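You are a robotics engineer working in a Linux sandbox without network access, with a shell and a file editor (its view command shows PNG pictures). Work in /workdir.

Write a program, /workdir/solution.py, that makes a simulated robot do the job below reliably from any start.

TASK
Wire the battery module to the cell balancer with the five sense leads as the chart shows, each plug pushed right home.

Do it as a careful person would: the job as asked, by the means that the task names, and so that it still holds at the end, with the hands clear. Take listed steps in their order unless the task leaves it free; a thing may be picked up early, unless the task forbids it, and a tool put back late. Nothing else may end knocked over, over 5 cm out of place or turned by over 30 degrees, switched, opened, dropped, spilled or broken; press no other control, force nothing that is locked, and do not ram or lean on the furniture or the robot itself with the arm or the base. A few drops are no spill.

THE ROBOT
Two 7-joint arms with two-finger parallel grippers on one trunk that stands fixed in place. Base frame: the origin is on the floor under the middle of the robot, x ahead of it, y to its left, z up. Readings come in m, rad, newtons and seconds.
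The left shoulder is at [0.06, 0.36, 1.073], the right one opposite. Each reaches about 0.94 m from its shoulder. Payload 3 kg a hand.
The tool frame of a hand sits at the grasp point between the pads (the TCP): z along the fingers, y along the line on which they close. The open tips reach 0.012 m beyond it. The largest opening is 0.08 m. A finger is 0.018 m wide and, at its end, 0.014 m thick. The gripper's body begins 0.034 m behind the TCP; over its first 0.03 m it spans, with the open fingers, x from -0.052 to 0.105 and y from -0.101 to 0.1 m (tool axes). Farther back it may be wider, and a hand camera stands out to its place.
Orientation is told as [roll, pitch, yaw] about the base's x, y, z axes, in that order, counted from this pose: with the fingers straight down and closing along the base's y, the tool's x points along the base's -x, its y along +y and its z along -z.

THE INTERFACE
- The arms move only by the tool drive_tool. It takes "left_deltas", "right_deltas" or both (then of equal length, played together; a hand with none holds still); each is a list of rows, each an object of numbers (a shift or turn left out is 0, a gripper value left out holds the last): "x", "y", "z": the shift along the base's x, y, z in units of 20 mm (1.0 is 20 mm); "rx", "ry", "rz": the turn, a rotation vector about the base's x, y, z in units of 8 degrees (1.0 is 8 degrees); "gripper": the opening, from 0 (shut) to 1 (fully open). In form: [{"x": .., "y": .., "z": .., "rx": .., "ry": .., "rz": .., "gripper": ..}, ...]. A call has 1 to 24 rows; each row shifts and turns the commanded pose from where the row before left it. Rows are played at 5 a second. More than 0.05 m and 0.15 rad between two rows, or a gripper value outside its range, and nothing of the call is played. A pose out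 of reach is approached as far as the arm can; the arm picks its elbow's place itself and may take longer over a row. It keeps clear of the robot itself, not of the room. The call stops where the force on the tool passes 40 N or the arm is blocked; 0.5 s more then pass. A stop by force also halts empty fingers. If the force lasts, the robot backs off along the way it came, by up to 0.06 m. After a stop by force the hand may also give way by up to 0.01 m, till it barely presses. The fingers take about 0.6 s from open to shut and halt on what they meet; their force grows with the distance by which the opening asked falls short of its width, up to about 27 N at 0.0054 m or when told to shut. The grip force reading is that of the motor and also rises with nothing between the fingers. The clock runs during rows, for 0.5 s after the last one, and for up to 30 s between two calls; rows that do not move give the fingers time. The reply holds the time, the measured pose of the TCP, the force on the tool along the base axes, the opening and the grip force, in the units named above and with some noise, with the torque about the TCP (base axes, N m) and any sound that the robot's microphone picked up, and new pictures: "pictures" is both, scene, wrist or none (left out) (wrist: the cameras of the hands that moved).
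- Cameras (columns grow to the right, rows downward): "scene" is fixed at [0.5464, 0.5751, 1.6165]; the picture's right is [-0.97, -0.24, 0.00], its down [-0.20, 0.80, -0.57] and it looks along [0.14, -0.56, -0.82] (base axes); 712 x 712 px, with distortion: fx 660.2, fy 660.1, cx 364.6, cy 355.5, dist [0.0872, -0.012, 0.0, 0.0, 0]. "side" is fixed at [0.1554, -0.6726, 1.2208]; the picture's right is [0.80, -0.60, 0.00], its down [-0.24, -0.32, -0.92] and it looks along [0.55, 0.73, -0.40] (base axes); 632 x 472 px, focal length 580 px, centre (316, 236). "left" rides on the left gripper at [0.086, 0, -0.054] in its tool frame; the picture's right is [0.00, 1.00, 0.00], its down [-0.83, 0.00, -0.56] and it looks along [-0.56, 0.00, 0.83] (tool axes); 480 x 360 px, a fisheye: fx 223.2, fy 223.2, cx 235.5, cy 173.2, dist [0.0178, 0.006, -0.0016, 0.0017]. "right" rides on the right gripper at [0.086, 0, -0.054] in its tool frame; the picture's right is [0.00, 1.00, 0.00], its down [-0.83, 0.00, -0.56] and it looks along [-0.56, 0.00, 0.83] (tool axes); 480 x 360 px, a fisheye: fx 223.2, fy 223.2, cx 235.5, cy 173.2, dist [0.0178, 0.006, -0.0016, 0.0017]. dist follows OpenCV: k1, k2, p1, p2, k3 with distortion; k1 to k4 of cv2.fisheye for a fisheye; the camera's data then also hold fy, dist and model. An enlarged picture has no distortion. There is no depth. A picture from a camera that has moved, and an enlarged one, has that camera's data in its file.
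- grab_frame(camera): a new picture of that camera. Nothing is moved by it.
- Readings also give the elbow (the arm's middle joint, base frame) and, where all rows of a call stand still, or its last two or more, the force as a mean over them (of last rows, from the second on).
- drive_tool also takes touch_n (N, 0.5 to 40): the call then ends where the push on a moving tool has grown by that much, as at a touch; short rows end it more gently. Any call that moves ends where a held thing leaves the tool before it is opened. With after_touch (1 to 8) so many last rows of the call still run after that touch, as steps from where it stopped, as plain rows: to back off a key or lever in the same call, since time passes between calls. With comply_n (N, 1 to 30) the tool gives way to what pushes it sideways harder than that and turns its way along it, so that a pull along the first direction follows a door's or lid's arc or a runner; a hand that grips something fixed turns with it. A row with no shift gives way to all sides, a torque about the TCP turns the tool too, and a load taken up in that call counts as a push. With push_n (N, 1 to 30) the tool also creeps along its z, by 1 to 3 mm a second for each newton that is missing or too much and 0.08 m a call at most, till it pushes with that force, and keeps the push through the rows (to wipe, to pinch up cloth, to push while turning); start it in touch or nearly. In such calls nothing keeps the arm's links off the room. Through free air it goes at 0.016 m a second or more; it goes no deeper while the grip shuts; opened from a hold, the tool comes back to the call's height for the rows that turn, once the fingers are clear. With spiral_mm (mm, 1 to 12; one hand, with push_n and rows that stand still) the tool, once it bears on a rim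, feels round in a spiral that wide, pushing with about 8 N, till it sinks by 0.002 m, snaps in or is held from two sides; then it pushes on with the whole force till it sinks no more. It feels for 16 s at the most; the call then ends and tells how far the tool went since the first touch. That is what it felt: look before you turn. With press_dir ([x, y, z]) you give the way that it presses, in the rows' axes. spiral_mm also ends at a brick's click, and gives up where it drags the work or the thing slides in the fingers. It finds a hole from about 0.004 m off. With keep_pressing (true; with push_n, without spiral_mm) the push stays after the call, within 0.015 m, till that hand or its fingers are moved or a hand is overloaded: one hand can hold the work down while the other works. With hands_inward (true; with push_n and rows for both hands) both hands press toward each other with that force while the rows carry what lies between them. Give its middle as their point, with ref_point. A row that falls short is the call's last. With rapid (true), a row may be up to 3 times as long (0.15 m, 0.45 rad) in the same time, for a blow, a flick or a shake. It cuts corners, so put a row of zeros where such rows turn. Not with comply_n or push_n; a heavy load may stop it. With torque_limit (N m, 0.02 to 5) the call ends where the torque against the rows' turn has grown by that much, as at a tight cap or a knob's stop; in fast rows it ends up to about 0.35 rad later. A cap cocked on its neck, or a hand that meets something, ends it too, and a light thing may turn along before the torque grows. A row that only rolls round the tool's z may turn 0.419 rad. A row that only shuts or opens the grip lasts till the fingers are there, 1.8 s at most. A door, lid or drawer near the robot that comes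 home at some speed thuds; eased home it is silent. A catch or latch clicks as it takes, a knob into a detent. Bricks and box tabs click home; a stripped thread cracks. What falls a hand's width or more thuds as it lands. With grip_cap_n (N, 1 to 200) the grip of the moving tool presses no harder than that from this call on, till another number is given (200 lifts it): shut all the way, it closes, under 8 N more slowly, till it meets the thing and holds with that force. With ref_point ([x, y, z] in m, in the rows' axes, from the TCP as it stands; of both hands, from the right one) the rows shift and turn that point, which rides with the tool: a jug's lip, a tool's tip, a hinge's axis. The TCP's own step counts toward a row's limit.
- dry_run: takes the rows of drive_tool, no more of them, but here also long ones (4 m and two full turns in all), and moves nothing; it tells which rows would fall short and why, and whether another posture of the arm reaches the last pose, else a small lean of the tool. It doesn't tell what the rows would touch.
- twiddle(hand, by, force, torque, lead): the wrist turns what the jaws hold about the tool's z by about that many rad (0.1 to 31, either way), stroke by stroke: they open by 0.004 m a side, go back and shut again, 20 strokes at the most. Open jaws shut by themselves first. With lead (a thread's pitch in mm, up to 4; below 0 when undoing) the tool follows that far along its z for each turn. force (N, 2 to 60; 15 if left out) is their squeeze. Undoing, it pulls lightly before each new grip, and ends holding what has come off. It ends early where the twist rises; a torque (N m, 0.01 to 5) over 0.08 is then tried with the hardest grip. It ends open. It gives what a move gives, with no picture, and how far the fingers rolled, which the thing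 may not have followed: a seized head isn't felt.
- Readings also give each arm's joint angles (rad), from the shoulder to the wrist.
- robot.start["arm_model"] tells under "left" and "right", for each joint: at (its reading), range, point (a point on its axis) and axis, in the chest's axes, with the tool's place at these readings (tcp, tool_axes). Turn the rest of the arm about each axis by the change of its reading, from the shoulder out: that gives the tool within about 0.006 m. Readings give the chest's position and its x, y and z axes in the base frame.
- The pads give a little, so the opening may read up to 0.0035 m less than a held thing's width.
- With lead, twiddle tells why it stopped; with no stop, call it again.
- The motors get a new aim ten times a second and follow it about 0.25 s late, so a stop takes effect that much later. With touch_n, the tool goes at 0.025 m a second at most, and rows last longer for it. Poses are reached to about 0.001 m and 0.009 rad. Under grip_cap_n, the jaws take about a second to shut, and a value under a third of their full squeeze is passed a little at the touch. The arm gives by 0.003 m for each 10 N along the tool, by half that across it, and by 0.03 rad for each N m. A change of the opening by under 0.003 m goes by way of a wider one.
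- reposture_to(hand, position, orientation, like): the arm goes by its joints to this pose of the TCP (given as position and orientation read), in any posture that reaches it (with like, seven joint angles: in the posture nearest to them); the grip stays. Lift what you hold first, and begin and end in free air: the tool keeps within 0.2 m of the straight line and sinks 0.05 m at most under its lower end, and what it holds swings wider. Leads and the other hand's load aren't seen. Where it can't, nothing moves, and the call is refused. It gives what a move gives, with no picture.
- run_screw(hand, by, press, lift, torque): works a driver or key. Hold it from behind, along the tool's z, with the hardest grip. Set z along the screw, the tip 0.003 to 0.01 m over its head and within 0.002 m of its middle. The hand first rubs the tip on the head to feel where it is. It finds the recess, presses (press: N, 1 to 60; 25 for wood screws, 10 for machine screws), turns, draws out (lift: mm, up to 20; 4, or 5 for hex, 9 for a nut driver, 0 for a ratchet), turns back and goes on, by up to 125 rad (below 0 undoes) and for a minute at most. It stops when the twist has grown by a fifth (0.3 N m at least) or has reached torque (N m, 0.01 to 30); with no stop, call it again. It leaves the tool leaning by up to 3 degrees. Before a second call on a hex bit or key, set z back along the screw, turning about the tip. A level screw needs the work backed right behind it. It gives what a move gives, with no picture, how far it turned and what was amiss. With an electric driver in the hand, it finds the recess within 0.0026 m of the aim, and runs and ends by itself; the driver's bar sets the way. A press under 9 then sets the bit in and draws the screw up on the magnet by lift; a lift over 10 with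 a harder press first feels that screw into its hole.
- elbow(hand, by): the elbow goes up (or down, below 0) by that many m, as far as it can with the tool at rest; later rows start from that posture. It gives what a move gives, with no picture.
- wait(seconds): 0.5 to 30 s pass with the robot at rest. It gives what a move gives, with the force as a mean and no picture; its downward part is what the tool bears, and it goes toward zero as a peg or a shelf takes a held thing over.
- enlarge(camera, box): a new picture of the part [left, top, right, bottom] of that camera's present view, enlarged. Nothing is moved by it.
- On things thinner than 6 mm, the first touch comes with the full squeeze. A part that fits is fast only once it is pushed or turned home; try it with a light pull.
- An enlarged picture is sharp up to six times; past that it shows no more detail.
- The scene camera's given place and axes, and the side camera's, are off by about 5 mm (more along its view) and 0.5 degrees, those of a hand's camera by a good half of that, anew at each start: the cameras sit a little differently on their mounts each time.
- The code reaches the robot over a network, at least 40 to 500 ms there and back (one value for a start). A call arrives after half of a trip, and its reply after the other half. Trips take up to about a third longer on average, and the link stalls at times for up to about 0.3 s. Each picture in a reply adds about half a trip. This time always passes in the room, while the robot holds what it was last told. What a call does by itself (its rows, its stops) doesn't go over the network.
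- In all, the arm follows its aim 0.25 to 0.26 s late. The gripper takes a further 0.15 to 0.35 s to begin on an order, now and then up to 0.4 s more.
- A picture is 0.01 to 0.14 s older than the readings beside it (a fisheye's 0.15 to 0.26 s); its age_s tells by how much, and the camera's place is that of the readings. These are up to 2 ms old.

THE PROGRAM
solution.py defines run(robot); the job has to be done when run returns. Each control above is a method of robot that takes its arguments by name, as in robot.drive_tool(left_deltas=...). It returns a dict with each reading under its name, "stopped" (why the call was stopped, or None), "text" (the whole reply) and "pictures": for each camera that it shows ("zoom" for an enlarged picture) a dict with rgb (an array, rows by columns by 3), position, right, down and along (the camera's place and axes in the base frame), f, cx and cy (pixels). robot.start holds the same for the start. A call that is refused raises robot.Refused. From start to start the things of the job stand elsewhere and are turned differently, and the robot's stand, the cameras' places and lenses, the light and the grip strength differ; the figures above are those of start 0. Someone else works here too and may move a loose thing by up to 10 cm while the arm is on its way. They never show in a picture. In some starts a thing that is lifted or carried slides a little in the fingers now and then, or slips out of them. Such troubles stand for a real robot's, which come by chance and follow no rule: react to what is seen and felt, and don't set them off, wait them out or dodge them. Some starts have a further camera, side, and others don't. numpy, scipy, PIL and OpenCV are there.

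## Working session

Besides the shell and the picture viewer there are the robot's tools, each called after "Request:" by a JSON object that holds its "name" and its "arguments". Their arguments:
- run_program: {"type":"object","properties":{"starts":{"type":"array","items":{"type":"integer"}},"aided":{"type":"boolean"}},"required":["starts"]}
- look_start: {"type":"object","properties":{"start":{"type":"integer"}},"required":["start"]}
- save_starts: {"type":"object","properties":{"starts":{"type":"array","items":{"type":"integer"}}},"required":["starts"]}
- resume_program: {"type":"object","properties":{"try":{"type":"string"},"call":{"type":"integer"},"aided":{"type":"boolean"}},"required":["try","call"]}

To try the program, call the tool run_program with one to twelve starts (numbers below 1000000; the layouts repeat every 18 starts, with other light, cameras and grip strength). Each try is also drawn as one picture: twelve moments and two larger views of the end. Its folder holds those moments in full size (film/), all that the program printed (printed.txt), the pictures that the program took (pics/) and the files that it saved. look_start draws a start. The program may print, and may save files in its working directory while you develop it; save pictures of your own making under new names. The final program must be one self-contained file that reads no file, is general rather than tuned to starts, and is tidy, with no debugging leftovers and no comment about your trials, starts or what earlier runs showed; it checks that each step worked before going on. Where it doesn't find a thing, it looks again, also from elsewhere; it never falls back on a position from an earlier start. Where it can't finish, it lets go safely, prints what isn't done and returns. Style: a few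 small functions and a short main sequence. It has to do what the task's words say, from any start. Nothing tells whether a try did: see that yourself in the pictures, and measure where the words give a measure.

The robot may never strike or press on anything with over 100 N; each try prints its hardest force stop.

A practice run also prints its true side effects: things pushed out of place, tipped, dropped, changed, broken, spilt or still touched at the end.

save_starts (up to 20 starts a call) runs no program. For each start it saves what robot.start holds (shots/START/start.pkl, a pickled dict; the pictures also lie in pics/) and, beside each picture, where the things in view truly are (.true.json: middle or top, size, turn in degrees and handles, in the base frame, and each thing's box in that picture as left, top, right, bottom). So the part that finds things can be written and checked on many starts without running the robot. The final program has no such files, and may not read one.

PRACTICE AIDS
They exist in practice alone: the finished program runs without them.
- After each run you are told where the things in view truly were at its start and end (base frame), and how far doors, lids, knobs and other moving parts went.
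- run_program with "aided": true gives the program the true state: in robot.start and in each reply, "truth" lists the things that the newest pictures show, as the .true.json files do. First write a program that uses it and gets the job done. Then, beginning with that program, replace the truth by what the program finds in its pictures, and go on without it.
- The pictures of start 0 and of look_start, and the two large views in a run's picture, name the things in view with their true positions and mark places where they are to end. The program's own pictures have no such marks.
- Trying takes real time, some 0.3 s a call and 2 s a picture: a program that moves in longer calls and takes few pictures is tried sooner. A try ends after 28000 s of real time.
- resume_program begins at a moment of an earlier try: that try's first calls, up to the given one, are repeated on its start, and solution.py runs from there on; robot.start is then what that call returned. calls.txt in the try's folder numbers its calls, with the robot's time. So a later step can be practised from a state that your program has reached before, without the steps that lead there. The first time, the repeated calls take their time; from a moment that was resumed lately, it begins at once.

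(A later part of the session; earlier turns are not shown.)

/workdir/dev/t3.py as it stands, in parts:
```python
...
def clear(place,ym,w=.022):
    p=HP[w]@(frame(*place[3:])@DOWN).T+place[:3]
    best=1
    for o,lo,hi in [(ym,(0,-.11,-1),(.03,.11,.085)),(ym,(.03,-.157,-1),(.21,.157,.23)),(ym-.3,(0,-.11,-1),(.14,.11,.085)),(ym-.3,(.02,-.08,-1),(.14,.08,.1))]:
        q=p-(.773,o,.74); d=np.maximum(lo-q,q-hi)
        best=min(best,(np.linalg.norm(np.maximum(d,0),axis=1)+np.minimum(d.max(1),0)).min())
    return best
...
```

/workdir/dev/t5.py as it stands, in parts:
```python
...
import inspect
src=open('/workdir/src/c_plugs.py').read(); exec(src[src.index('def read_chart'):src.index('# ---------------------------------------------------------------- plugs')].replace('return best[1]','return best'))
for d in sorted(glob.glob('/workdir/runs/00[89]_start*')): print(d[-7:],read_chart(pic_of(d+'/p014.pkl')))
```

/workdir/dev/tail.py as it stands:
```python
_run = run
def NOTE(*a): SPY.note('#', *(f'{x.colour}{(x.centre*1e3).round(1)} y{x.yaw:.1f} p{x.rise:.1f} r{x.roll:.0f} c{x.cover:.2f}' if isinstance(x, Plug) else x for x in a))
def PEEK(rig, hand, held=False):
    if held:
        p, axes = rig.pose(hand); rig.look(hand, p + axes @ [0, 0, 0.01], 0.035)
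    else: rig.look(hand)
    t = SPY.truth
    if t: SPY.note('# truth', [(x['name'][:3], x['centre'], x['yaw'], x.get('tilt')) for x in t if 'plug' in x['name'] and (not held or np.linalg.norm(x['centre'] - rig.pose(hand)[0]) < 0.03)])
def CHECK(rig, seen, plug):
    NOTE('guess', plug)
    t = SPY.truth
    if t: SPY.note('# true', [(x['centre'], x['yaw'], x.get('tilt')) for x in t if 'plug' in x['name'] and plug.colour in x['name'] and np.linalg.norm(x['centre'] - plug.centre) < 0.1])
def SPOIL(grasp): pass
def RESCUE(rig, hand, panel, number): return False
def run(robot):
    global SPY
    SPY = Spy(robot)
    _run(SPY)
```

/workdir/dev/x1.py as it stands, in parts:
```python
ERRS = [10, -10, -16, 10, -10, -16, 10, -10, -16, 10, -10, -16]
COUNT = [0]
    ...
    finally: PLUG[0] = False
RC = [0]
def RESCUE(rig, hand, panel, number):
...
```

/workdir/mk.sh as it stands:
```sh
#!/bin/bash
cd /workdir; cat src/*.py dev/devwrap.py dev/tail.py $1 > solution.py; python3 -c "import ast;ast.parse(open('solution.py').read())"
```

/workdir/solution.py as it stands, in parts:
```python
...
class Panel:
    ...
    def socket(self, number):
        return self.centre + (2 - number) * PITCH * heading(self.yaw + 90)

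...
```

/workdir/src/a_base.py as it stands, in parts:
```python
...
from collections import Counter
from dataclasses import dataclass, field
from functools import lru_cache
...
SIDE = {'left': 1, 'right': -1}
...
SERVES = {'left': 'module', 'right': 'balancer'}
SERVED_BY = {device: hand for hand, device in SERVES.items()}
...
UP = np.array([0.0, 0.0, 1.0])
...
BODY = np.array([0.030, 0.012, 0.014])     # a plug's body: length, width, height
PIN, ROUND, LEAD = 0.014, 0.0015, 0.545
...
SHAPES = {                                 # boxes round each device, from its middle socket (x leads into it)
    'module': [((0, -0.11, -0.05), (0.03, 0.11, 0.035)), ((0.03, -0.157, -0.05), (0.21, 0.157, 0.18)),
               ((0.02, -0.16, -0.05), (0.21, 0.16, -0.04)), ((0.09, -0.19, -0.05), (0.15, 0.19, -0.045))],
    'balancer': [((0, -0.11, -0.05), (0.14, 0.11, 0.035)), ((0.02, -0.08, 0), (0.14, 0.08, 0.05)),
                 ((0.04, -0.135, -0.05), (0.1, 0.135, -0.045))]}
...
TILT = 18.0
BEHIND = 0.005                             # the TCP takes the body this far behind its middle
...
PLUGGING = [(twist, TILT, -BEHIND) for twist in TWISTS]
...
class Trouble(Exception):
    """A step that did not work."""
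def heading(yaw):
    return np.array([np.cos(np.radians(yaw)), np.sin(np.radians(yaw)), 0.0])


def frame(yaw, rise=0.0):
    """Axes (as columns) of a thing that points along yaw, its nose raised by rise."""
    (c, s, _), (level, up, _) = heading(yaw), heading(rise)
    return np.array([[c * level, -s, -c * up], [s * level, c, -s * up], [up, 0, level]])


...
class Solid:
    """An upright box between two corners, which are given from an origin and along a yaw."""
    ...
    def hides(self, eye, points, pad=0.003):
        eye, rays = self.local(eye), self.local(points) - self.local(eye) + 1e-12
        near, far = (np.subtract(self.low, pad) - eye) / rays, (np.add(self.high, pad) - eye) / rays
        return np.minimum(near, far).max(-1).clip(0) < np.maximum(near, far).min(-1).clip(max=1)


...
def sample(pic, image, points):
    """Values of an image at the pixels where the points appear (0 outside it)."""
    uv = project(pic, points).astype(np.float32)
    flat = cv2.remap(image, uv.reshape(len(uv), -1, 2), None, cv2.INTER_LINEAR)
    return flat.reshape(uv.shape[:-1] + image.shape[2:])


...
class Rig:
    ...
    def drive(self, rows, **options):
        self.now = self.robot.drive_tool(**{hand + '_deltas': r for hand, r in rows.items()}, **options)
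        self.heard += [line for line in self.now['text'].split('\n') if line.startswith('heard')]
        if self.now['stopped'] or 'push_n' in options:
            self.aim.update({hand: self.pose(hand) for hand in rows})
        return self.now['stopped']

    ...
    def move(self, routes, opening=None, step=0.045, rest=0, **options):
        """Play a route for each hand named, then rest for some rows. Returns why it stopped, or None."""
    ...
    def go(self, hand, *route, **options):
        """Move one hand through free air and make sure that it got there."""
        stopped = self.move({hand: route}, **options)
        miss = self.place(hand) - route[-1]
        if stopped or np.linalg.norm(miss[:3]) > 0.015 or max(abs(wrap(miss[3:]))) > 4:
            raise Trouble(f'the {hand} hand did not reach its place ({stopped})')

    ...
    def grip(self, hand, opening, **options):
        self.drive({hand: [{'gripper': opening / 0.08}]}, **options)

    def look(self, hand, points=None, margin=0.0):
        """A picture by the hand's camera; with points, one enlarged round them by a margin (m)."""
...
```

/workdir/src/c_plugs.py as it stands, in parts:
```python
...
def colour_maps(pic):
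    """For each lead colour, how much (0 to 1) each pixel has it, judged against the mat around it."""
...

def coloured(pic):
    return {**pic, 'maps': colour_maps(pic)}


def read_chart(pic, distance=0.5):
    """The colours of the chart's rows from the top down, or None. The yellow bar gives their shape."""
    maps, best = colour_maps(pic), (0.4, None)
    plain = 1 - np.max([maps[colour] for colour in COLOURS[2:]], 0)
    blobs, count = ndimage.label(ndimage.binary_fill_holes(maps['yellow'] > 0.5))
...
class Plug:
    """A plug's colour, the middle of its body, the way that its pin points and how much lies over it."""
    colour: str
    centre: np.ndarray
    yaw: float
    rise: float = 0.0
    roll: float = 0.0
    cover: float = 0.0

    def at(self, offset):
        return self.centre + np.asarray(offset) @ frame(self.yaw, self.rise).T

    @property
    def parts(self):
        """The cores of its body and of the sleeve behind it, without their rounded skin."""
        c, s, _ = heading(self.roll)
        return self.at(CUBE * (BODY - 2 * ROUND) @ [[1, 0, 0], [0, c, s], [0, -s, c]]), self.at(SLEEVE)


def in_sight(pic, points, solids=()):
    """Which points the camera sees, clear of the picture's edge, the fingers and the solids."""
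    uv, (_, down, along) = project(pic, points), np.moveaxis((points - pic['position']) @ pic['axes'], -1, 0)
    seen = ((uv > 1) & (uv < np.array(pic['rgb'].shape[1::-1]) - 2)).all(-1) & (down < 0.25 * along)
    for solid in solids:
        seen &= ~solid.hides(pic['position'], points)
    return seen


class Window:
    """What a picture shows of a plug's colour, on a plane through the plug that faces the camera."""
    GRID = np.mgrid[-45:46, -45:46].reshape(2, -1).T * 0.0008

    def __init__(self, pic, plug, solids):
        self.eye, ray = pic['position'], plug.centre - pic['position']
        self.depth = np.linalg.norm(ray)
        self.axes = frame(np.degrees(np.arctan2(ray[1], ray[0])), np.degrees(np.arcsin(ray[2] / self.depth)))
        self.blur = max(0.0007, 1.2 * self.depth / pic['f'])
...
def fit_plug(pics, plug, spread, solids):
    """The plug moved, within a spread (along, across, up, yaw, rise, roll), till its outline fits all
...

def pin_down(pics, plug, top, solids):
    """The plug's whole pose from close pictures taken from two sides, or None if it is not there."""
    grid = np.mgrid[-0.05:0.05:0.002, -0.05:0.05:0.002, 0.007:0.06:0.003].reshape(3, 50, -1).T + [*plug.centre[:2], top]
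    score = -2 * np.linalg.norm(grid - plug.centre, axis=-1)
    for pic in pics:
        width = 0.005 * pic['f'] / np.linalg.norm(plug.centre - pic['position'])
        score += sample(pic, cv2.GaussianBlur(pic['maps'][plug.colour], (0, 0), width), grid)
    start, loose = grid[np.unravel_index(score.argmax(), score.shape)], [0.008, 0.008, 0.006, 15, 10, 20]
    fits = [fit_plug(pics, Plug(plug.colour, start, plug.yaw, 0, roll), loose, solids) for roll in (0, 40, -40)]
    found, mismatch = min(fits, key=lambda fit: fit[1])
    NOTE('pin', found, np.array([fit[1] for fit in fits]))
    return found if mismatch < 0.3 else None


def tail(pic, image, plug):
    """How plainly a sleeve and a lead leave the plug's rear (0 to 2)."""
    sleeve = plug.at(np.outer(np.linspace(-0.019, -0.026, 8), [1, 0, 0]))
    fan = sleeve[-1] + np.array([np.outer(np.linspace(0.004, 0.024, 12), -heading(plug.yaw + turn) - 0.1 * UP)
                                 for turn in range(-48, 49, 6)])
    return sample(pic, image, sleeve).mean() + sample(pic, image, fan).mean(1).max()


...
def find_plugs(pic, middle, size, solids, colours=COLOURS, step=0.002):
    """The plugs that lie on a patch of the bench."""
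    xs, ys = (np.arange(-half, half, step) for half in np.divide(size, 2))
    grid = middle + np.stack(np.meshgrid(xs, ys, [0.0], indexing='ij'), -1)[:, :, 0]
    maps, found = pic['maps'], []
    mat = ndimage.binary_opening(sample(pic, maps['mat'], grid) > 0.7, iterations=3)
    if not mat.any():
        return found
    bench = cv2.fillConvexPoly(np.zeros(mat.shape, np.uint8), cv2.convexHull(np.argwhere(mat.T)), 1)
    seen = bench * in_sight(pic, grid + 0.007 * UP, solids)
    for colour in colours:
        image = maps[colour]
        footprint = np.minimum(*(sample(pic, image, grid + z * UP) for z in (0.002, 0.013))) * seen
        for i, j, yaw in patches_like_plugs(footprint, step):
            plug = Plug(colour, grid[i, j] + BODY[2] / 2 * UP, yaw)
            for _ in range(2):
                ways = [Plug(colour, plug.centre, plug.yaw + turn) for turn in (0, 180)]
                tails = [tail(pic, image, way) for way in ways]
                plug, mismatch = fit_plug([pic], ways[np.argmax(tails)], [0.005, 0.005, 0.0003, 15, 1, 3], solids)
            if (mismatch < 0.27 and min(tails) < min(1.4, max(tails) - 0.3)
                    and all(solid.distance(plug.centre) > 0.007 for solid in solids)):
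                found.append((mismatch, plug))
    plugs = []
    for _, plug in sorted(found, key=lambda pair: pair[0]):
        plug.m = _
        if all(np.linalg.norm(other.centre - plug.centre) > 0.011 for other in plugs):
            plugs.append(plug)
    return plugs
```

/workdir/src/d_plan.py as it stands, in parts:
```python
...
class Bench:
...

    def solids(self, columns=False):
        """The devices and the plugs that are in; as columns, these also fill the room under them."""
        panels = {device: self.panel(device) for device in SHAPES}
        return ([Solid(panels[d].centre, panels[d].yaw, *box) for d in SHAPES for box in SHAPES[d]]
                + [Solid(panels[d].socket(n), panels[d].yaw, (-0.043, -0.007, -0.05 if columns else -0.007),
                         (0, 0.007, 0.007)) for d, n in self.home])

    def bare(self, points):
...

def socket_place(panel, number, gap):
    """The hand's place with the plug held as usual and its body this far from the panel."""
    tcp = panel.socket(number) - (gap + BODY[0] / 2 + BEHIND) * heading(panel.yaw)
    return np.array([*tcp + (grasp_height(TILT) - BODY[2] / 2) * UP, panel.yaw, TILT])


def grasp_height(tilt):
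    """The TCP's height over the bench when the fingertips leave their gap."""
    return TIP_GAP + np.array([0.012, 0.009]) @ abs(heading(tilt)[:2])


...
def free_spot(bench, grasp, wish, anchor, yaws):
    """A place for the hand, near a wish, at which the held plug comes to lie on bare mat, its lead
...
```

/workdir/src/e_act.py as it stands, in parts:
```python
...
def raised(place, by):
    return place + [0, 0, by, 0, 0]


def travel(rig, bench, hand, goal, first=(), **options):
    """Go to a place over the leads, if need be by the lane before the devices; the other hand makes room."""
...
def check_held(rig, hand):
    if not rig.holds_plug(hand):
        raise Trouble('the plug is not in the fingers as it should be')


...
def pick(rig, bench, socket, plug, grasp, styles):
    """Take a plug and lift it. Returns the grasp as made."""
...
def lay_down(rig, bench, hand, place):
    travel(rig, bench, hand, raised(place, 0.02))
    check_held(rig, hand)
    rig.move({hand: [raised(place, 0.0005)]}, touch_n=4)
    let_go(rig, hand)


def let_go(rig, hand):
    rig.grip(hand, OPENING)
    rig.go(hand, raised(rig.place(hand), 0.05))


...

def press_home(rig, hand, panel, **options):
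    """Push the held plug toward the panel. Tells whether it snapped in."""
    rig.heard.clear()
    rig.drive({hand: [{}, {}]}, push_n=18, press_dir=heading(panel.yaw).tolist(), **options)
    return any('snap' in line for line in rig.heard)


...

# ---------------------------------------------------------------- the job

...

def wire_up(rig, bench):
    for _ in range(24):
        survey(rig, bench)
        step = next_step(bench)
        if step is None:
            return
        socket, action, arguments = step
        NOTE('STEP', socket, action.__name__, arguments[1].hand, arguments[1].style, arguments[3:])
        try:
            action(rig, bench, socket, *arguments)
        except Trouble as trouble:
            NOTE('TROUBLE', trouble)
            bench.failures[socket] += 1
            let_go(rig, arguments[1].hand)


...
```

View /workdir/view/a.png

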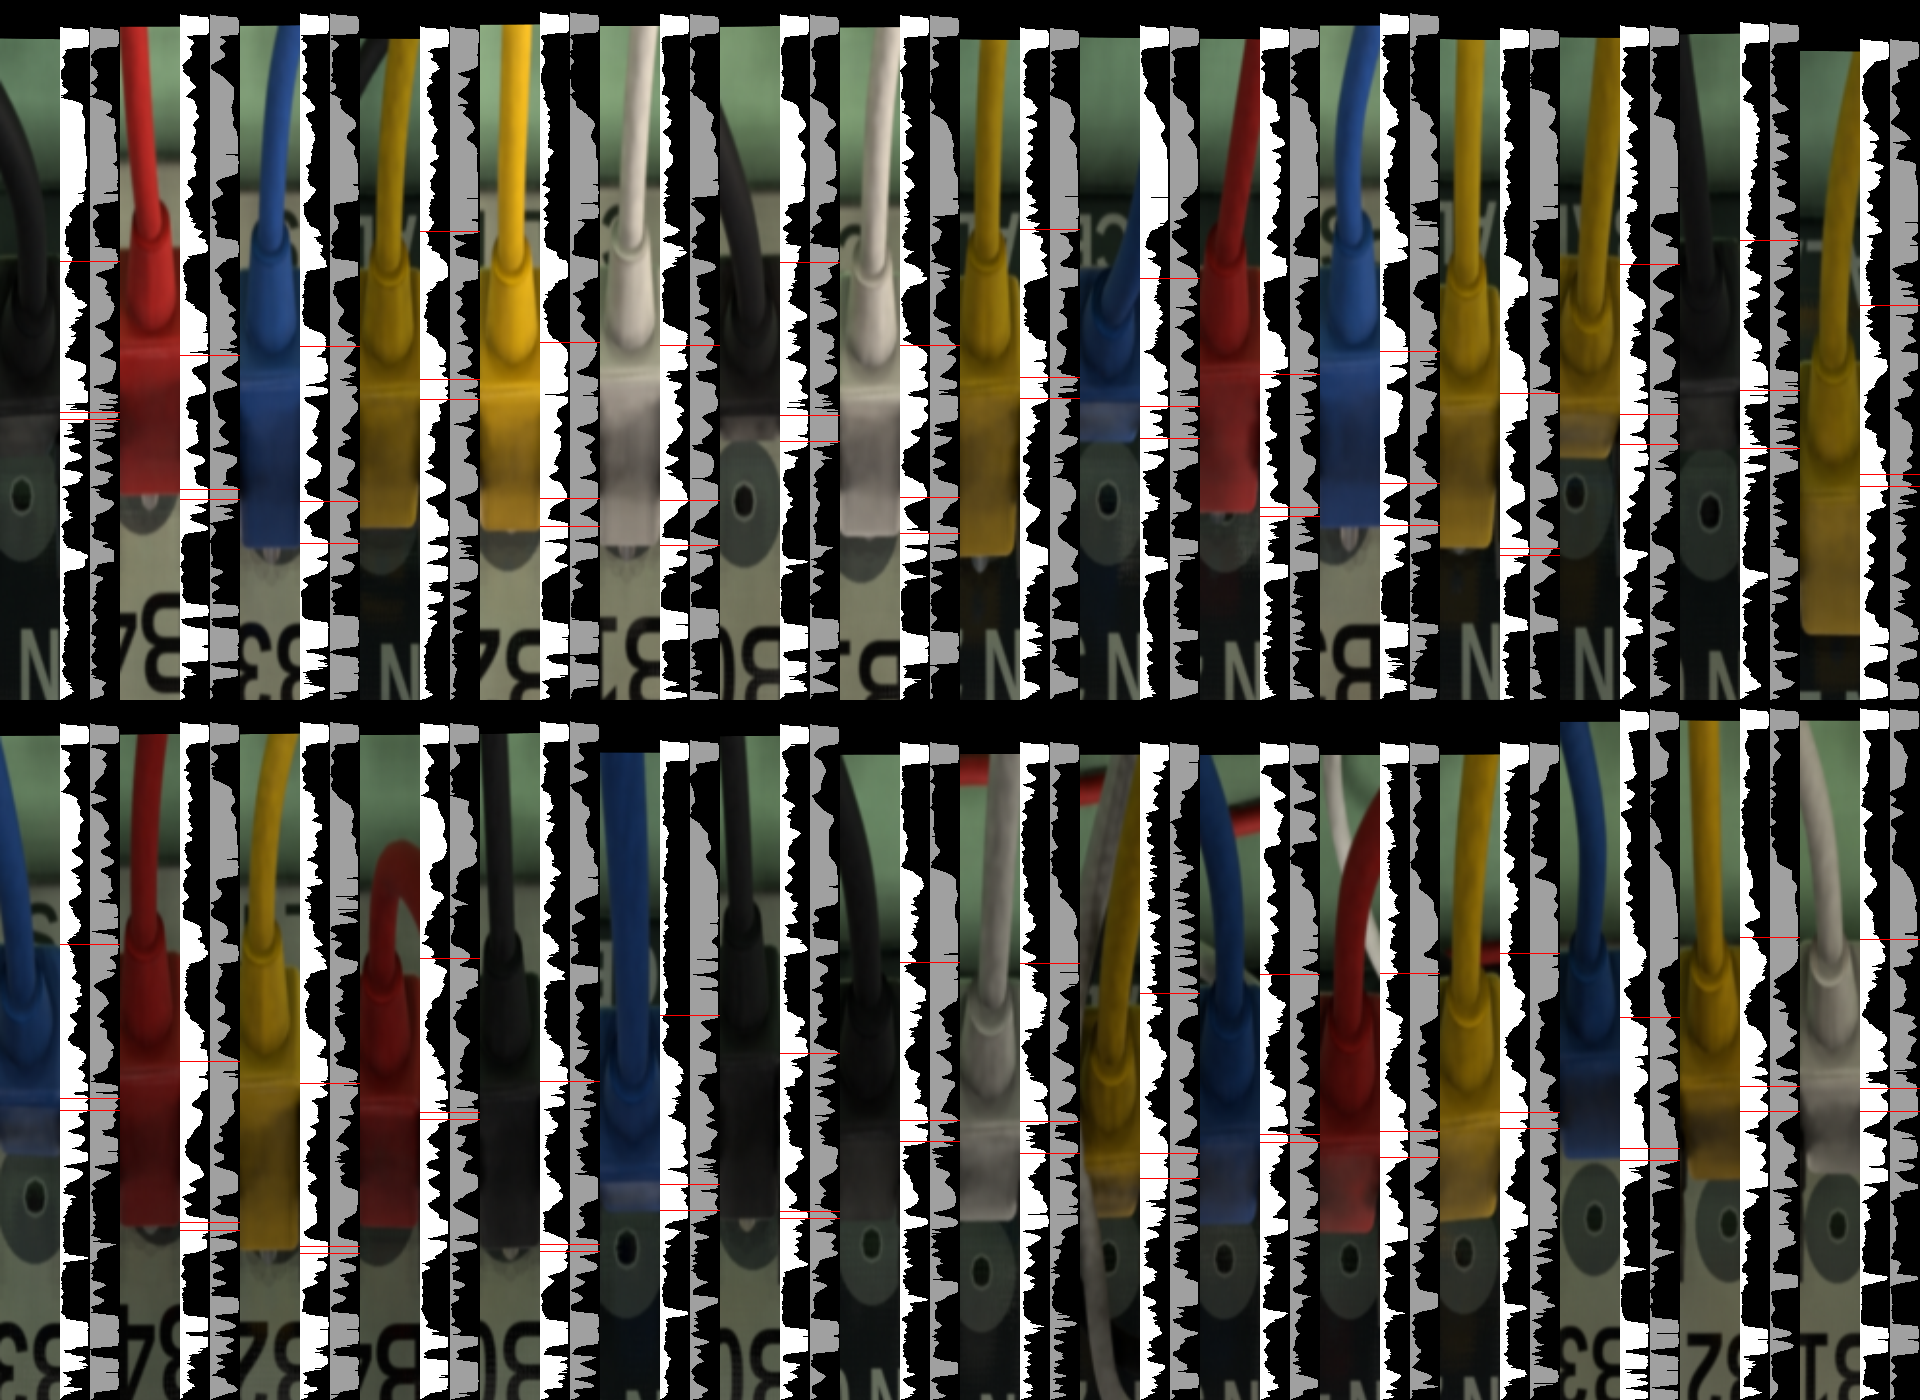

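```bash
cd /workdir && python3 - <<'E'
p='src/c_plugs.py'; s=open(p).read()
s=s.replace('''def coloured(pic):
    return {**pic, 'maps': colour_maps(pic)}
''','''def coloured(pic):
    """The picture with its colour maps, these kept to the bench: the floor is as grey as some plugs."""
    maps = colour_maps(pic)
    mat, bench = ndimage.binary_opening(maps['mat'] > 0.7, iterations=3), np.zeros_like(maps['mat'])
    if mat.any():
        cv2.fillConvexPoly(bench, cv2.convexHull(np.argwhere(mat.T)), 1)
    return {**pic, 'maps': {name: share * bench for name, share in maps.items()}, 'bench': bench}
''')
a=s.index('def in_sight'); b=s.index('class Window')
s=s[:a]+'''def in_sight(pic, points, solids):
    """Which points the camera sees against the bench, past the fingers or between them, clear of the solids."""
    right, down, along = np.moveaxis((points - pic['position']) @ pic['axes'], -1, 0)
    seen = (sample(pic, pic['bench'], points) > 0.99) & ((down < 0.25 * along) | (abs(right) < 0.03 * along))
    for solid in solids:
        seen &= ~solid.hides(pic['position'], points)
    return seen


'''+s[b:]
a=s.index('def pin_down'); b=s.index('def tail(')
s=s[:a]+'''def best_fit(pics, guesses, spread, solids):
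    """The best of the fits from several guesses, or None if none is good."""
    fits = [fit_plug(pics, guess, spread, solids) for guess in guesses]
    found, mismatch = min(fits, key=lambda fit: fit[1])
    NOTE('fit', found, np.array([fit[1] for fit in fits]).round(2))
    return found if mismatch < 0.3 else None


def pin_down(pics, plug, top, solids):
    """The plug's whole pose from close pictures taken from two sides, or None if it is not there."""
    grid = np.mgrid[-0.04:0.04:0.002, -0.04:0.04:0.002, 0.007:0.05:0.003].reshape(3, 40, -1).T + [*plug.centre[:2], top]
    score = -8 * np.linalg.norm(grid - plug.centre, axis=-1)
    for pic in pics:
        width = 0.005 * pic['f'] / np.linalg.norm(plug.centre - pic['position'])
        score += sample(pic, cv2.GaussianBlur(pic['maps'][plug.colour], (0, 0), width), grid)
    thickest = grid[np.unravel_index(score.argmax(), score.shape)]
    guesses = [plug] + [Plug(plug.colour, thickest, plug.yaw, 0, roll) for roll in (0, 60, -60)]
    return best_fit(pics, guesses, [0.008, 0.008, 0.006, 15, 10, 20], solids)


'''+s[b:]
a=s.index("    mat = ndimage.binary_opening(sample"); b=s.index("    for colour in colours:")
s=s[:a]+"    seen = in_sight(pic, grid + 0.007 * UP, solids)\n"+s[b:]
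open(p,'w').write(s)

p='src/d_plan.py'; s=open(p).read()
a=s.index('def socket_place('); b=s.index('def grasp_height(')
s=s[:a]+'''def usual_hold(place, colour='', roll=0):
    """The plug as it should lie in the fingers of a hand at that place."""
    at_tcp = Plug(colour, place[:3], place[3], place[4] - TILT, roll)
    return replace(at_tcp, centre=at_tcp.at([BEHIND, 0, BODY[2] / 2 - grasp_height(TILT)]))


def socket_place(panel, number, gap, hold=None):
    """The hand's place with the plug's pin on the socket's axis and its body this far from the panel.

    hold is a place of the hand and the plug as it was seen in the fingers there.
    """
    place, plug = hold or (np.zeros(5), usual_hold(np.zeros(5)))
    tilt = np.clip(place[4] - plug.rise, 9, 26)
    pin = (plug.at([BODY[0] / 2 + PIN, 0, 0]) - place[:3]) @ frame(*place[3:])
    tcp = panel.socket(number) - (gap - PIN) * heading(panel.yaw) - frame(panel.yaw, tilt) @ pin
    return np.array([*tcp, panel.yaw, tilt])


'''+s[b:]
s=s.replace('''    def solids(self, columns=False):
        """The devices and the plugs that are in; as columns, these also fill the room under them."""
        panels = {device: self.panel(device) for device in SHAPES}
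        return ([Solid(panels[d].centre, panels[d].yaw, *box) for d in SHAPES for box in SHAPES[d]]
                + [Solid(panels[d].socket(n), panels[d].yaw, (-0.043, -0.007, -0.05 if columns else -0.007),
                         (0, 0.007, 0.007)) for d, n in self.home])
''','''    @property
    def devices(self):
        return [Solid(self.panel(d).centre, self.panel(d).yaw, *box) for d in SHAPES for box in SHAPES[d]]

    def solids(self, columns=False):
        """The devices and the plugs that are in; as columns, these also fill the room under them."""
        low, high = (-0.043, -0.007, -0.05 if columns else -0.007), (0, 0.007, 0.007)
        return self.devices + [Solid(self.panel(d).socket(n), self.panel(d).yaw, low, high) for d, n in self.home]
''')
open(p,'w').write(s)

p='src/a_base.py'; s=open(p).read()
s=s.replace("import dataclass, field","import dataclass, field, replace")
open(p,'w').write(s)

p='src/e_act.py'; s=open(p).read()
a=s.index('def press_home('); b=s.index('# ---------------------------------------------------------------- the job')
s=s[:a]+'''def look_in_hand(rig, bench, hand, colour, socket):
    """Tip the held plug toward the mat before its socket and see how it lies in the fingers."""
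    panel = bench.panel(socket[0], hand)
    travel(rig, bench, hand, np.array([*panel.socket(socket[1]) + [-0.14, 0, 0.05], panel.yaw, -12]), rest=1)
    check_held(rig, hand)
    place = rig.place(hand)
    usual = usual_hold(place, colour, 90 * (rig.now[hand + '_gripper_width'] > 0.012))
    guesses = [replace(usual, rise=usual.rise + off) for off in (0, 12, -12)]
    seen = best_fit([coloured(rig.look(hand, usual.centre, 0.04))], guesses, [0.001, 0.001, 0.004, 0.3, 10, 0.3], [])
    HELD(rig, hand, usual, seen)
    return place, seen or usual


def press(rig, hand, panel, **options):
    """Push the held plug toward the panel. Tells whether it has snapped in."""
    rig.drive({hand: [{}] * (2 if options else 8)}, push_n=18, press_dir=heading(panel.yaw).tolist(), **options)
    return any('snap' in line for line in rig.heard)


def insert(rig, hand, panel, number, hold):
    """Feel the pin into its socket and push it home; if it binds, let it straighten in a slack grip."""
    rig.go(hand, raised(socket_place(panel, number, 0.04, hold), 0.03), socket_place(panel, number, 0.028, hold), rest=1)
    check_held(rig, hand)
    rig.heard.clear()
    home = press(rig, hand, panel, spiral_mm=5)
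    NOTE('depth', (rig.place(hand) - socket_place(panel, number, 0, hold)) * [1e3, 1e3, 1e3, 1, 1], home)
    gap = (socket_place(panel, number, 0, hold) - rig.place(hand))[:3] @ heading(panel.yaw)
    if not home and gap < 0.009:
        rig.grip(hand, 0, grip_cap_n=3)
        rig.move({hand: [socket_place(panel, number, gap - 0.001)]})
        rig.grip(hand, 0, grip_cap_n=200)
        home = press(rig, hand, panel, spiral_mm=2) or press(rig, hand, panel)
        NOTE('depth2', (rig.place(hand) - socket_place(panel, number, 0, hold)) * [1e3, 1e3, 1e3, 1, 1], home)
    if not home:
        rig.go(hand, rig.place(hand) - [*0.03 * heading(panel.yaw), 0, 0])
    return home


def plug_in(rig, bench, socket, plug, grasp):
    hand, (device, number) = grasp.hand, socket
    panel, side = bench.panel(device, hand), SIDE[SERVED_BY[device]]
    grasp = pick(rig, bench, socket, plug, grasp, PLUGGING)
    for _ in range(2):
        if insert(rig, hand, panel, number, look_in_hand(rig, bench, hand, plug.colour, socket)):
            bench.home.add(socket)
            return let_go(rig, hand)
    wish, anchor = panel.socket(number) + [[-0.12, side * 0.04, 0], [-0.2, -side * 0.1, 0]]
    lay_down(rig, bench, hand, free_spot(bench, grasp, wish, anchor, (side * 30, side * 60)))
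    raise Trouble('the plug did not go home')


def doubtful_plugs(rig, bench):
    """The sockets whose plugs, seen from above, do not sit against the panel, each with its gap."""
    doubts = {}
    for hand, device in SERVES.items():
        panel, side = bench.panel(device), SIDE[hand]
        travel(rig, bench, hand, np.array([*panel.centre + [-0.09, side * 0.08, 0.14], side * 90, 0]), rest=2)
        pic = coloured(rig.look(hand, panel.sockets - [0.02, 0, 0], 0.04))
        for number in sorted(n for d, n in bench.home if d == device):
            seated = Plug(bench.chart[number], panel.socket(number) - BODY[0] / 2 * heading(panel.yaw), panel.yaw)
            seen = best_fit([pic], [replace(seated, roll=roll) for roll in (0, 60, -60)],
                            [0.005, 0.001, 0.0002, 1, 1, 20], bench.devices)
            gap = (seated.centre - seen.centre) @ heading(panel.yaw) if seen else 0.003
            NOTE('gap', device, number, round(gap * 1e3, 1))
            if gap > 0.0015:
                doubts[device, number] = gap
    return doubts


'''+s[b:]
s=s.replace("    wire_up(rig, bench)\n","    wire_up(rig, bench)\n    print(doubtful_plugs(rig, bench))\n")
open(p,'w').write(s)
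p='dev/tail.py'; s=open(p).read()
s=s.replace("def RESCUE(rig, hand, panel, number): return False\n",'''def HELD(rig, hand, usual, seen):
    t = [(x['centre'], x.get('tilt')) for x in SPY.truth or [] if 'plug' in x['name'] and np.linalg.norm(x['centre'] - usual.centre) < 0.03]
    NOTE('held', usual.colour, 'seen', seen and ((seen.centre - usual.centre) @ frame(usual.yaw, usual.rise) * 1e3).round(1), seen and round(seen.rise - usual.rise, 1),
         'true', [(((c - usual.at([0.002, 0, 0])) @ frame(usual.yaw, usual.rise) * 1e3).round(1), round(k - 90 - usual.rise, 1)) for c, k in t])
''')
open(p,'w').write(s)
p='dev/x1.py'; s=open(p).read()
s=s[:s.index('RC = [0]')].replace("[10, -10, -16, 10, -10, -16, 10, -10, -16, 10, -10, -16]","[8, -10, 0, -15, 5, -6, 10]")
open(p,'w').write(s)
E
cd dev; python3 t4.py; cd ..; ./mk.sh dev/x1.py; python3 -m pyflakes solution.py 2>&1 | head
```

```text
27 True 2.8 10 [] 
28 True 4.0 10 [] 
29 True 4.1 10 [] blaL -1,5,-0° 0.15 c0.00
30 True 3.8 10 [] 
31 True 3.3 10 [] yelR 0,4,5° 0.16 c0.00
32 True 4.0 10 [] 
33 True 4.7 10 [] 
34 True 4.4 10 [] 
35 True 4.0 10 [] bluL -2,0,-1° 0.18 c0.21
36 False 4.0 10 [] blaR 2,5,4° 0.20 c0.02
37 True 4.2 10 [] blaL -4,0,-0° 0.13 c0.00
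38 True 3.1 10 [] 
39 True 4.0 10 [] 
python3.13: No module named pyflakes
```

```bash
cd /workdir && ls && cat mk.sh && wc -l src/*.py dev/*.py && cat src/a_base.py
```

```text
dev
mk.sh
pics
runs
shots
solution.py
src
start0
view
#!/bin/bash
cd /workdir; cat src/*.py dev/devwrap.py dev/tail.py $1 > solution.py; python3 -c "import ast;ast.parse(open('solution.py').read())"
  228 src/a_base.py
   68 src/b_sockets.py
  216 src/c_plugs.py
  188 src/d_plan.py
  276 src/e_act.py
   32 dev/base.py
   30 dev/cam.py
   27 dev/devwrap.py
   18 dev/e1.py
   42 dev/e2.py
   15 dev/e3.py
   21 dev/e4.py
    8 dev/e5.py
   34 dev/e6.py
   16 dev/e7.py
   17 dev/e8.py
   23 dev/held.py
  102 dev/lib0.py
   15 dev/mont.py
    8 dev/show.py
   11 dev/sv.py
   16 dev/t1.py
    9 dev/t10.py
   28 dev/t11.py
   13 dev/t12.py
   20 dev/t13.py
   23 dev/t14.py
   20 dev/t15.py
   44 dev/t16.py
   13 dev/t2.py
   33 dev/t3.py
   19 dev/t4.py
    4 dev/t5.py
   17 dev/t6.py
   10 dev/t7.py
   24 dev/t8.py
    7 dev/t9.py
   25 dev/t_col.py
   19 dev/t_dim.py
   39 dev/t_sock.py
   21 dev/tail.py
   10 dev/tr.py
   14 dev/use.py
   12 dev/x1.py
 1835 total
"""Wire the battery module to the cell balancer with the five sense leads.

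A hand's place is written [x, y, z, yaw, tilt], angles in degrees. At yaw 0 the hand faces along +x
with its camera behind it; tilt swings the fingers from straight down toward the way it faces.
"""
from collections import Counter
from dataclasses import dataclass, field, replace
from functools import lru_cache
from itertools import product

import cv2
import numpy as np
from scipy import ndimage, optimize
from scipy.spatial.transform import Rotation

COLOURS = ('black', 'white', 'yellow', 'blue', 'red')
HANDS = ('left', 'right')
SIDE = {'left': 1, 'right': -1}
OTHER = {'left': 'right', 'right': 'left'}
SERVES = {'left': 'module', 'right': 'balancer'}
SERVED_BY = {device: hand for hand, device in SERVES.items()}
LABEL = {'module': 'B', 'balancer': 'IN '}
UP = np.array([0.0, 0.0, 1.0])
DOWN = np.diag([-1.0, 1.0, -1.0])
CUBE = np.array([[x, y, z] for x in (-.5, .5) for y in (-.5, .5) for z in (-.5, .5)])

# Sizes of the parts (m)
PITCH, RING, SOCKET_HEIGHT = 0.040, 0.009, 0.050
BODY = np.array([0.030, 0.012, 0.014])     # a plug's body: length, width, height
PIN, ROUND, LEAD = 0.014, 0.0015, 0.545
SLEEVE = np.array([[x, r * np.cos(a), r * np.sin(a)] for x, r in ((-0.015, 0.0026), (-0.024, 0.0013))
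                   for a in np.arange(6) * np.pi / 3])
MAT = np.array([0.78, 1.0, 0.77])          # the bench mat's colour in neutral light
SHAPES = {                                 # boxes round each device, from its middle socket (x leads into it)
    'module': [((0, -0.11, -0.05), (0.03, 0.11, 0.035)), ((0.03, -0.157, -0.05), (0.21, 0.157, 0.18)),
               ((0.02, -0.16, -0.05), (0.21, 0.16, -0.04)), ((0.09, -0.19, -0.05), (0.15, 0.19, -0.045))],
    'balancer': [((0, -0.11, -0.05), (0.14, 0.11, 0.035)), ((0.02, -0.08, 0), (0.14, 0.08, 0.05)),
                 ((0.04, -0.135, -0.05), (0.1, 0.135, -0.045))]}

# The grasp
TILT = 18.0
BEHIND = 0.005                             # the TCP takes the body this far behind its middle
TIP_GAP = 0.0045                           # fingertips stop above leads that lie on the bench
OPENING = 0.022
TWISTS = (0, 15, -15, 28, -28)             # the shutting fingers turn a plug straight by this much
PLUGGING = [(twist, TILT, -BEHIND) for twist in TWISTS]
CARRYING = PLUGGING + [(turn + twist, tilt, shift) for twist in TWISTS for shift in (0.004, 0.011)
                       for turn, tilt in ((0, 0), (0, -20), (0, -32), (180, 18), (180, 27), (0, -42))]

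# The robot
SHOULDER = np.array([0.06, 0.36, 1.073])
HAND_BOXES = [((-0.028, -0.101, -0.11), (0.028, 0.101, -0.034)), ((-0.052, -0.02, -0.08), (-0.028, 0.02, -0.04)),
              ((0.03, -0.014, -0.068), (0.1, 0.014, -0.04)), ((-0.05, -0.05, -0.22), (0.05, 0.05, -0.11))]


class Trouble(Exception):
    """A step that did not work."""


def heading(yaw):
    return np.array([np.cos(np.radians(yaw)), np.sin(np.radians(yaw)), 0.0])


def frame(yaw, rise=0.0):
    """Axes (as columns) of a thing that points along yaw, its nose raised by rise."""
    (c, s, _), (level, up, _) = heading(yaw), heading(rise)
    return np.array([[c * level, -s, -c * up], [s * level, c, -s * up], [up, 0, level]])


def wrap(angle):
    return (angle + 180) % 360 - 180


@dataclass
class Solid:
    """An upright box between two corners, which are given from an origin and along a yaw."""
    origin: np.ndarray
    yaw: float
    low: tuple
    high: tuple

    def local(self, points):
        return (points - self.origin) @ frame(self.yaw)

    def distance(self, points):
        beyond = np.maximum(self.low - self.local(points), self.local(points) - self.high)
        return np.linalg.norm(beyond.clip(0), axis=-1) + beyond.max(-1).clip(max=0)

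    def hides(self, eye, points, pad=0.003):
        eye, rays = self.local(eye), self.local(points) - self.local(eye) + 1e-12
        near, far = (np.subtract(self.low, pad) - eye) / rays, (np.add(self.high, pad) - eye) / rays
        return np.minimum(near, far).max(-1).clip(0) < np.maximum(near, far).min(-1).clip(max=1)


# ---------------------------------------------------------------- cameras

def project(pic, points):
    """Pixels at which points of the base frame appear."""
    x, y, z = np.moveaxis((points - pic['position']) @ pic['axes'], -1, 0)
    if pic.get('model') == 'fisheye':
        r = np.hypot(x, y) + 1e-12
        t = np.arctan2(r, z)
        scale = t * np.polyval([*pic['dist'][::-1], 1], t * t) / r
    else:
        scale = 1 / np.maximum(z, 1e-3)
    return np.stack([pic['cx'] + pic['f'] * x * scale, pic['cy'] + pic.get('fy', pic['f']) * y * scale], -1)


def sample(pic, image, points):
    """Values of an image at the pixels where the points appear (0 outside it)."""
    uv = project(pic, points).astype(np.float32)
    flat = cv2.remap(image, uv.reshape(len(uv), -1, 2), None, cv2.INTER_LINEAR)
    return flat.reshape(uv.shape[:-1] + image.shape[2:])


def remounted(pic, error):
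    """The picture's camera, put right by a mounting error (shift and turn in its own axes)."""
    return {**pic, 'position': pic['position'] + pic['axes'] @ error[:3],
            'axes': pic['axes'] @ Rotation.from_rotvec(error[3:]).as_matrix()}


def with_axes(pic):
    return {**pic, 'axes': np.column_stack([pic['right'], pic['down'], pic['along']])}


# ---------------------------------------------------------------- the robot

class Rig:
    """The robot, its newest readings and what is known of its hand cameras."""

    def __init__(self, robot):
        self.robot, self.now, self.heard = robot, robot.start, []
        self.error = {hand: np.zeros(6) for hand in HANDS}
        self.aim = {hand: self.pose(hand) for hand in HANDS}
        self.mount = {}
        for hand in HANDS:
            pic, (position, axes) = with_axes(robot.start['pictures'][hand]), self.pose(hand)
            self.mount[hand] = {**pic, 'position': (pic['position'] - position) @ axes, 'axes': axes.T @ pic['axes']}

    def pose(self, hand):
        turn = Rotation.from_euler('xyz', self.now[hand + '_orientation']).as_matrix()
        return np.array(self.now[hand + '_position']), turn @ DOWN

    def place(self, hand):
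        position, axes = self.pose(hand)
        yaw, _, pitch = Rotation.from_matrix(axes @ DOWN).as_euler('ZXY', degrees=True)
        return np.array([*position, yaw, -pitch])

    def holds_plug(self, hand):
        return self.now[hand + '_gripper_force'] > 12 and 0.009 < self.now[hand + '_gripper_width'] < 0.0145

    def drive(self, rows, **options):
        self.now = self.robot.drive_tool(**{hand + '_deltas': r for hand, r in rows.items()}, **options)
        self.heard += [line for line in self.now['text'].split('\n') if line.startswith('heard')]
        if self.now['stopped'] or 'push_n' in options:
            self.aim.update({hand: self.pose(hand) for hand in rows})
        return self.now['stopped']

    def rows(self, hand, route, step):
        """Rows that take the hand from where it is through the places of the route."""
        (position, axes), start, rows = self.aim[hand], self.place(hand), []
        for goal in np.array(route, float):
            way = goal - start
            if rows and not way.any():
                continue
            count = int(np.ceil(max(np.linalg.norm(way[:3]) / step, np.linalg.norm(way[3:]) / 8.2, 1)))
            for at in np.linspace(start, goal, count + 1)[1:]:
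                new = frame(*at[3:]) @ DOWN
                turn = Rotation.from_matrix(new @ axes.T).as_rotvec(degrees=True)
                rows.append(dict(zip(('x', 'y', 'z', 'rx', 'ry', 'rz'),
                                     np.r_[(at[:3] - position) / 0.02, turn / 8].tolist())))
                position, axes = at[:3], new
            start = goal
        self.aim[hand] = position, axes
        return rows

    def move(self, routes, opening=None, step=0.045, rest=0, **options):
        """Play a route for each hand named, then rest for some rows. Returns why it stopped, or None."""
        rows = {hand: self.rows(hand, route, step) for hand, route in routes.items()}
        count = max(map(len, rows.values())) + rest
        for own in rows.values():
            own += [{} for _ in range(count - len(own))]
            if opening is not None:
                own[0]['gripper'] = opening / 0.08
        for first in range(0, count, 24):
            stopped = self.drive({hand: own[first:first + 24] for hand, own in rows.items()}, **options)
            if stopped:
                return stopped
        for hand in routes:
            if np.linalg.norm(self.aim[hand][0] - self.pose(hand)[0]) > 0.004:
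                self.aim[hand] = self.pose(hand)
        return None

    def go(self, hand, *route, **options):
        """Move one hand through free air and make sure that it got there."""
        stopped = self.move({hand: route}, **options)
        miss = self.place(hand) - route[-1]
        if stopped or np.linalg.norm(miss[:3]) > 0.015 or max(abs(wrap(miss[3:]))) > 4:
            raise Trouble(f'the {hand} hand did not reach its place ({stopped})')

    def settle(self, hand, place):
        """Close what is left of the way to a place."""
        for _ in range(2):
            miss = self.place(hand) - place
            if np.linalg.norm(miss[:3]) > 0.0012 or max(abs(wrap(miss[3:]))) > 1:
                self.aim[hand] = self.pose(hand)
                self.go(hand, place, rest=1)

    def grip(self, hand, opening, **options):
        self.drive({hand: [{'gripper': opening / 0.08}]}, **options)

    def look(self, hand, points=None, margin=0.0):
        """A picture by the hand's camera; with points, one enlarged round them by a margin (m)."""
        if points is None:
            pic = self.robot.grab_frame(camera=hand)['pictures'][hand]
        else:
            (position, axes), mount = self.pose(hand), self.mount[hand]
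            camera = remounted({**mount, 'position': position + axes @ mount['position'],
                                'axes': axes @ mount['axes']}, self.error[hand])
            uv = project(camera, np.reshape(points, (-1, 3)))
            pad = margin * camera['f'] / np.linalg.norm(np.reshape(points, (-1, 3))[0] - camera['position'])
            size = np.array(mount['rgb'].shape[1::-1])
            low = np.clip(uv.min(0) - pad, 0, size - 40)
            high = np.clip(uv.max(0) + pad, low + 40, size)
            pic = self.robot.enlarge(camera=hand, box=[int(v) for v in (*low, *high)])['pictures']['zoom']
        return remounted(with_axes(pic), self.error[hand])
```

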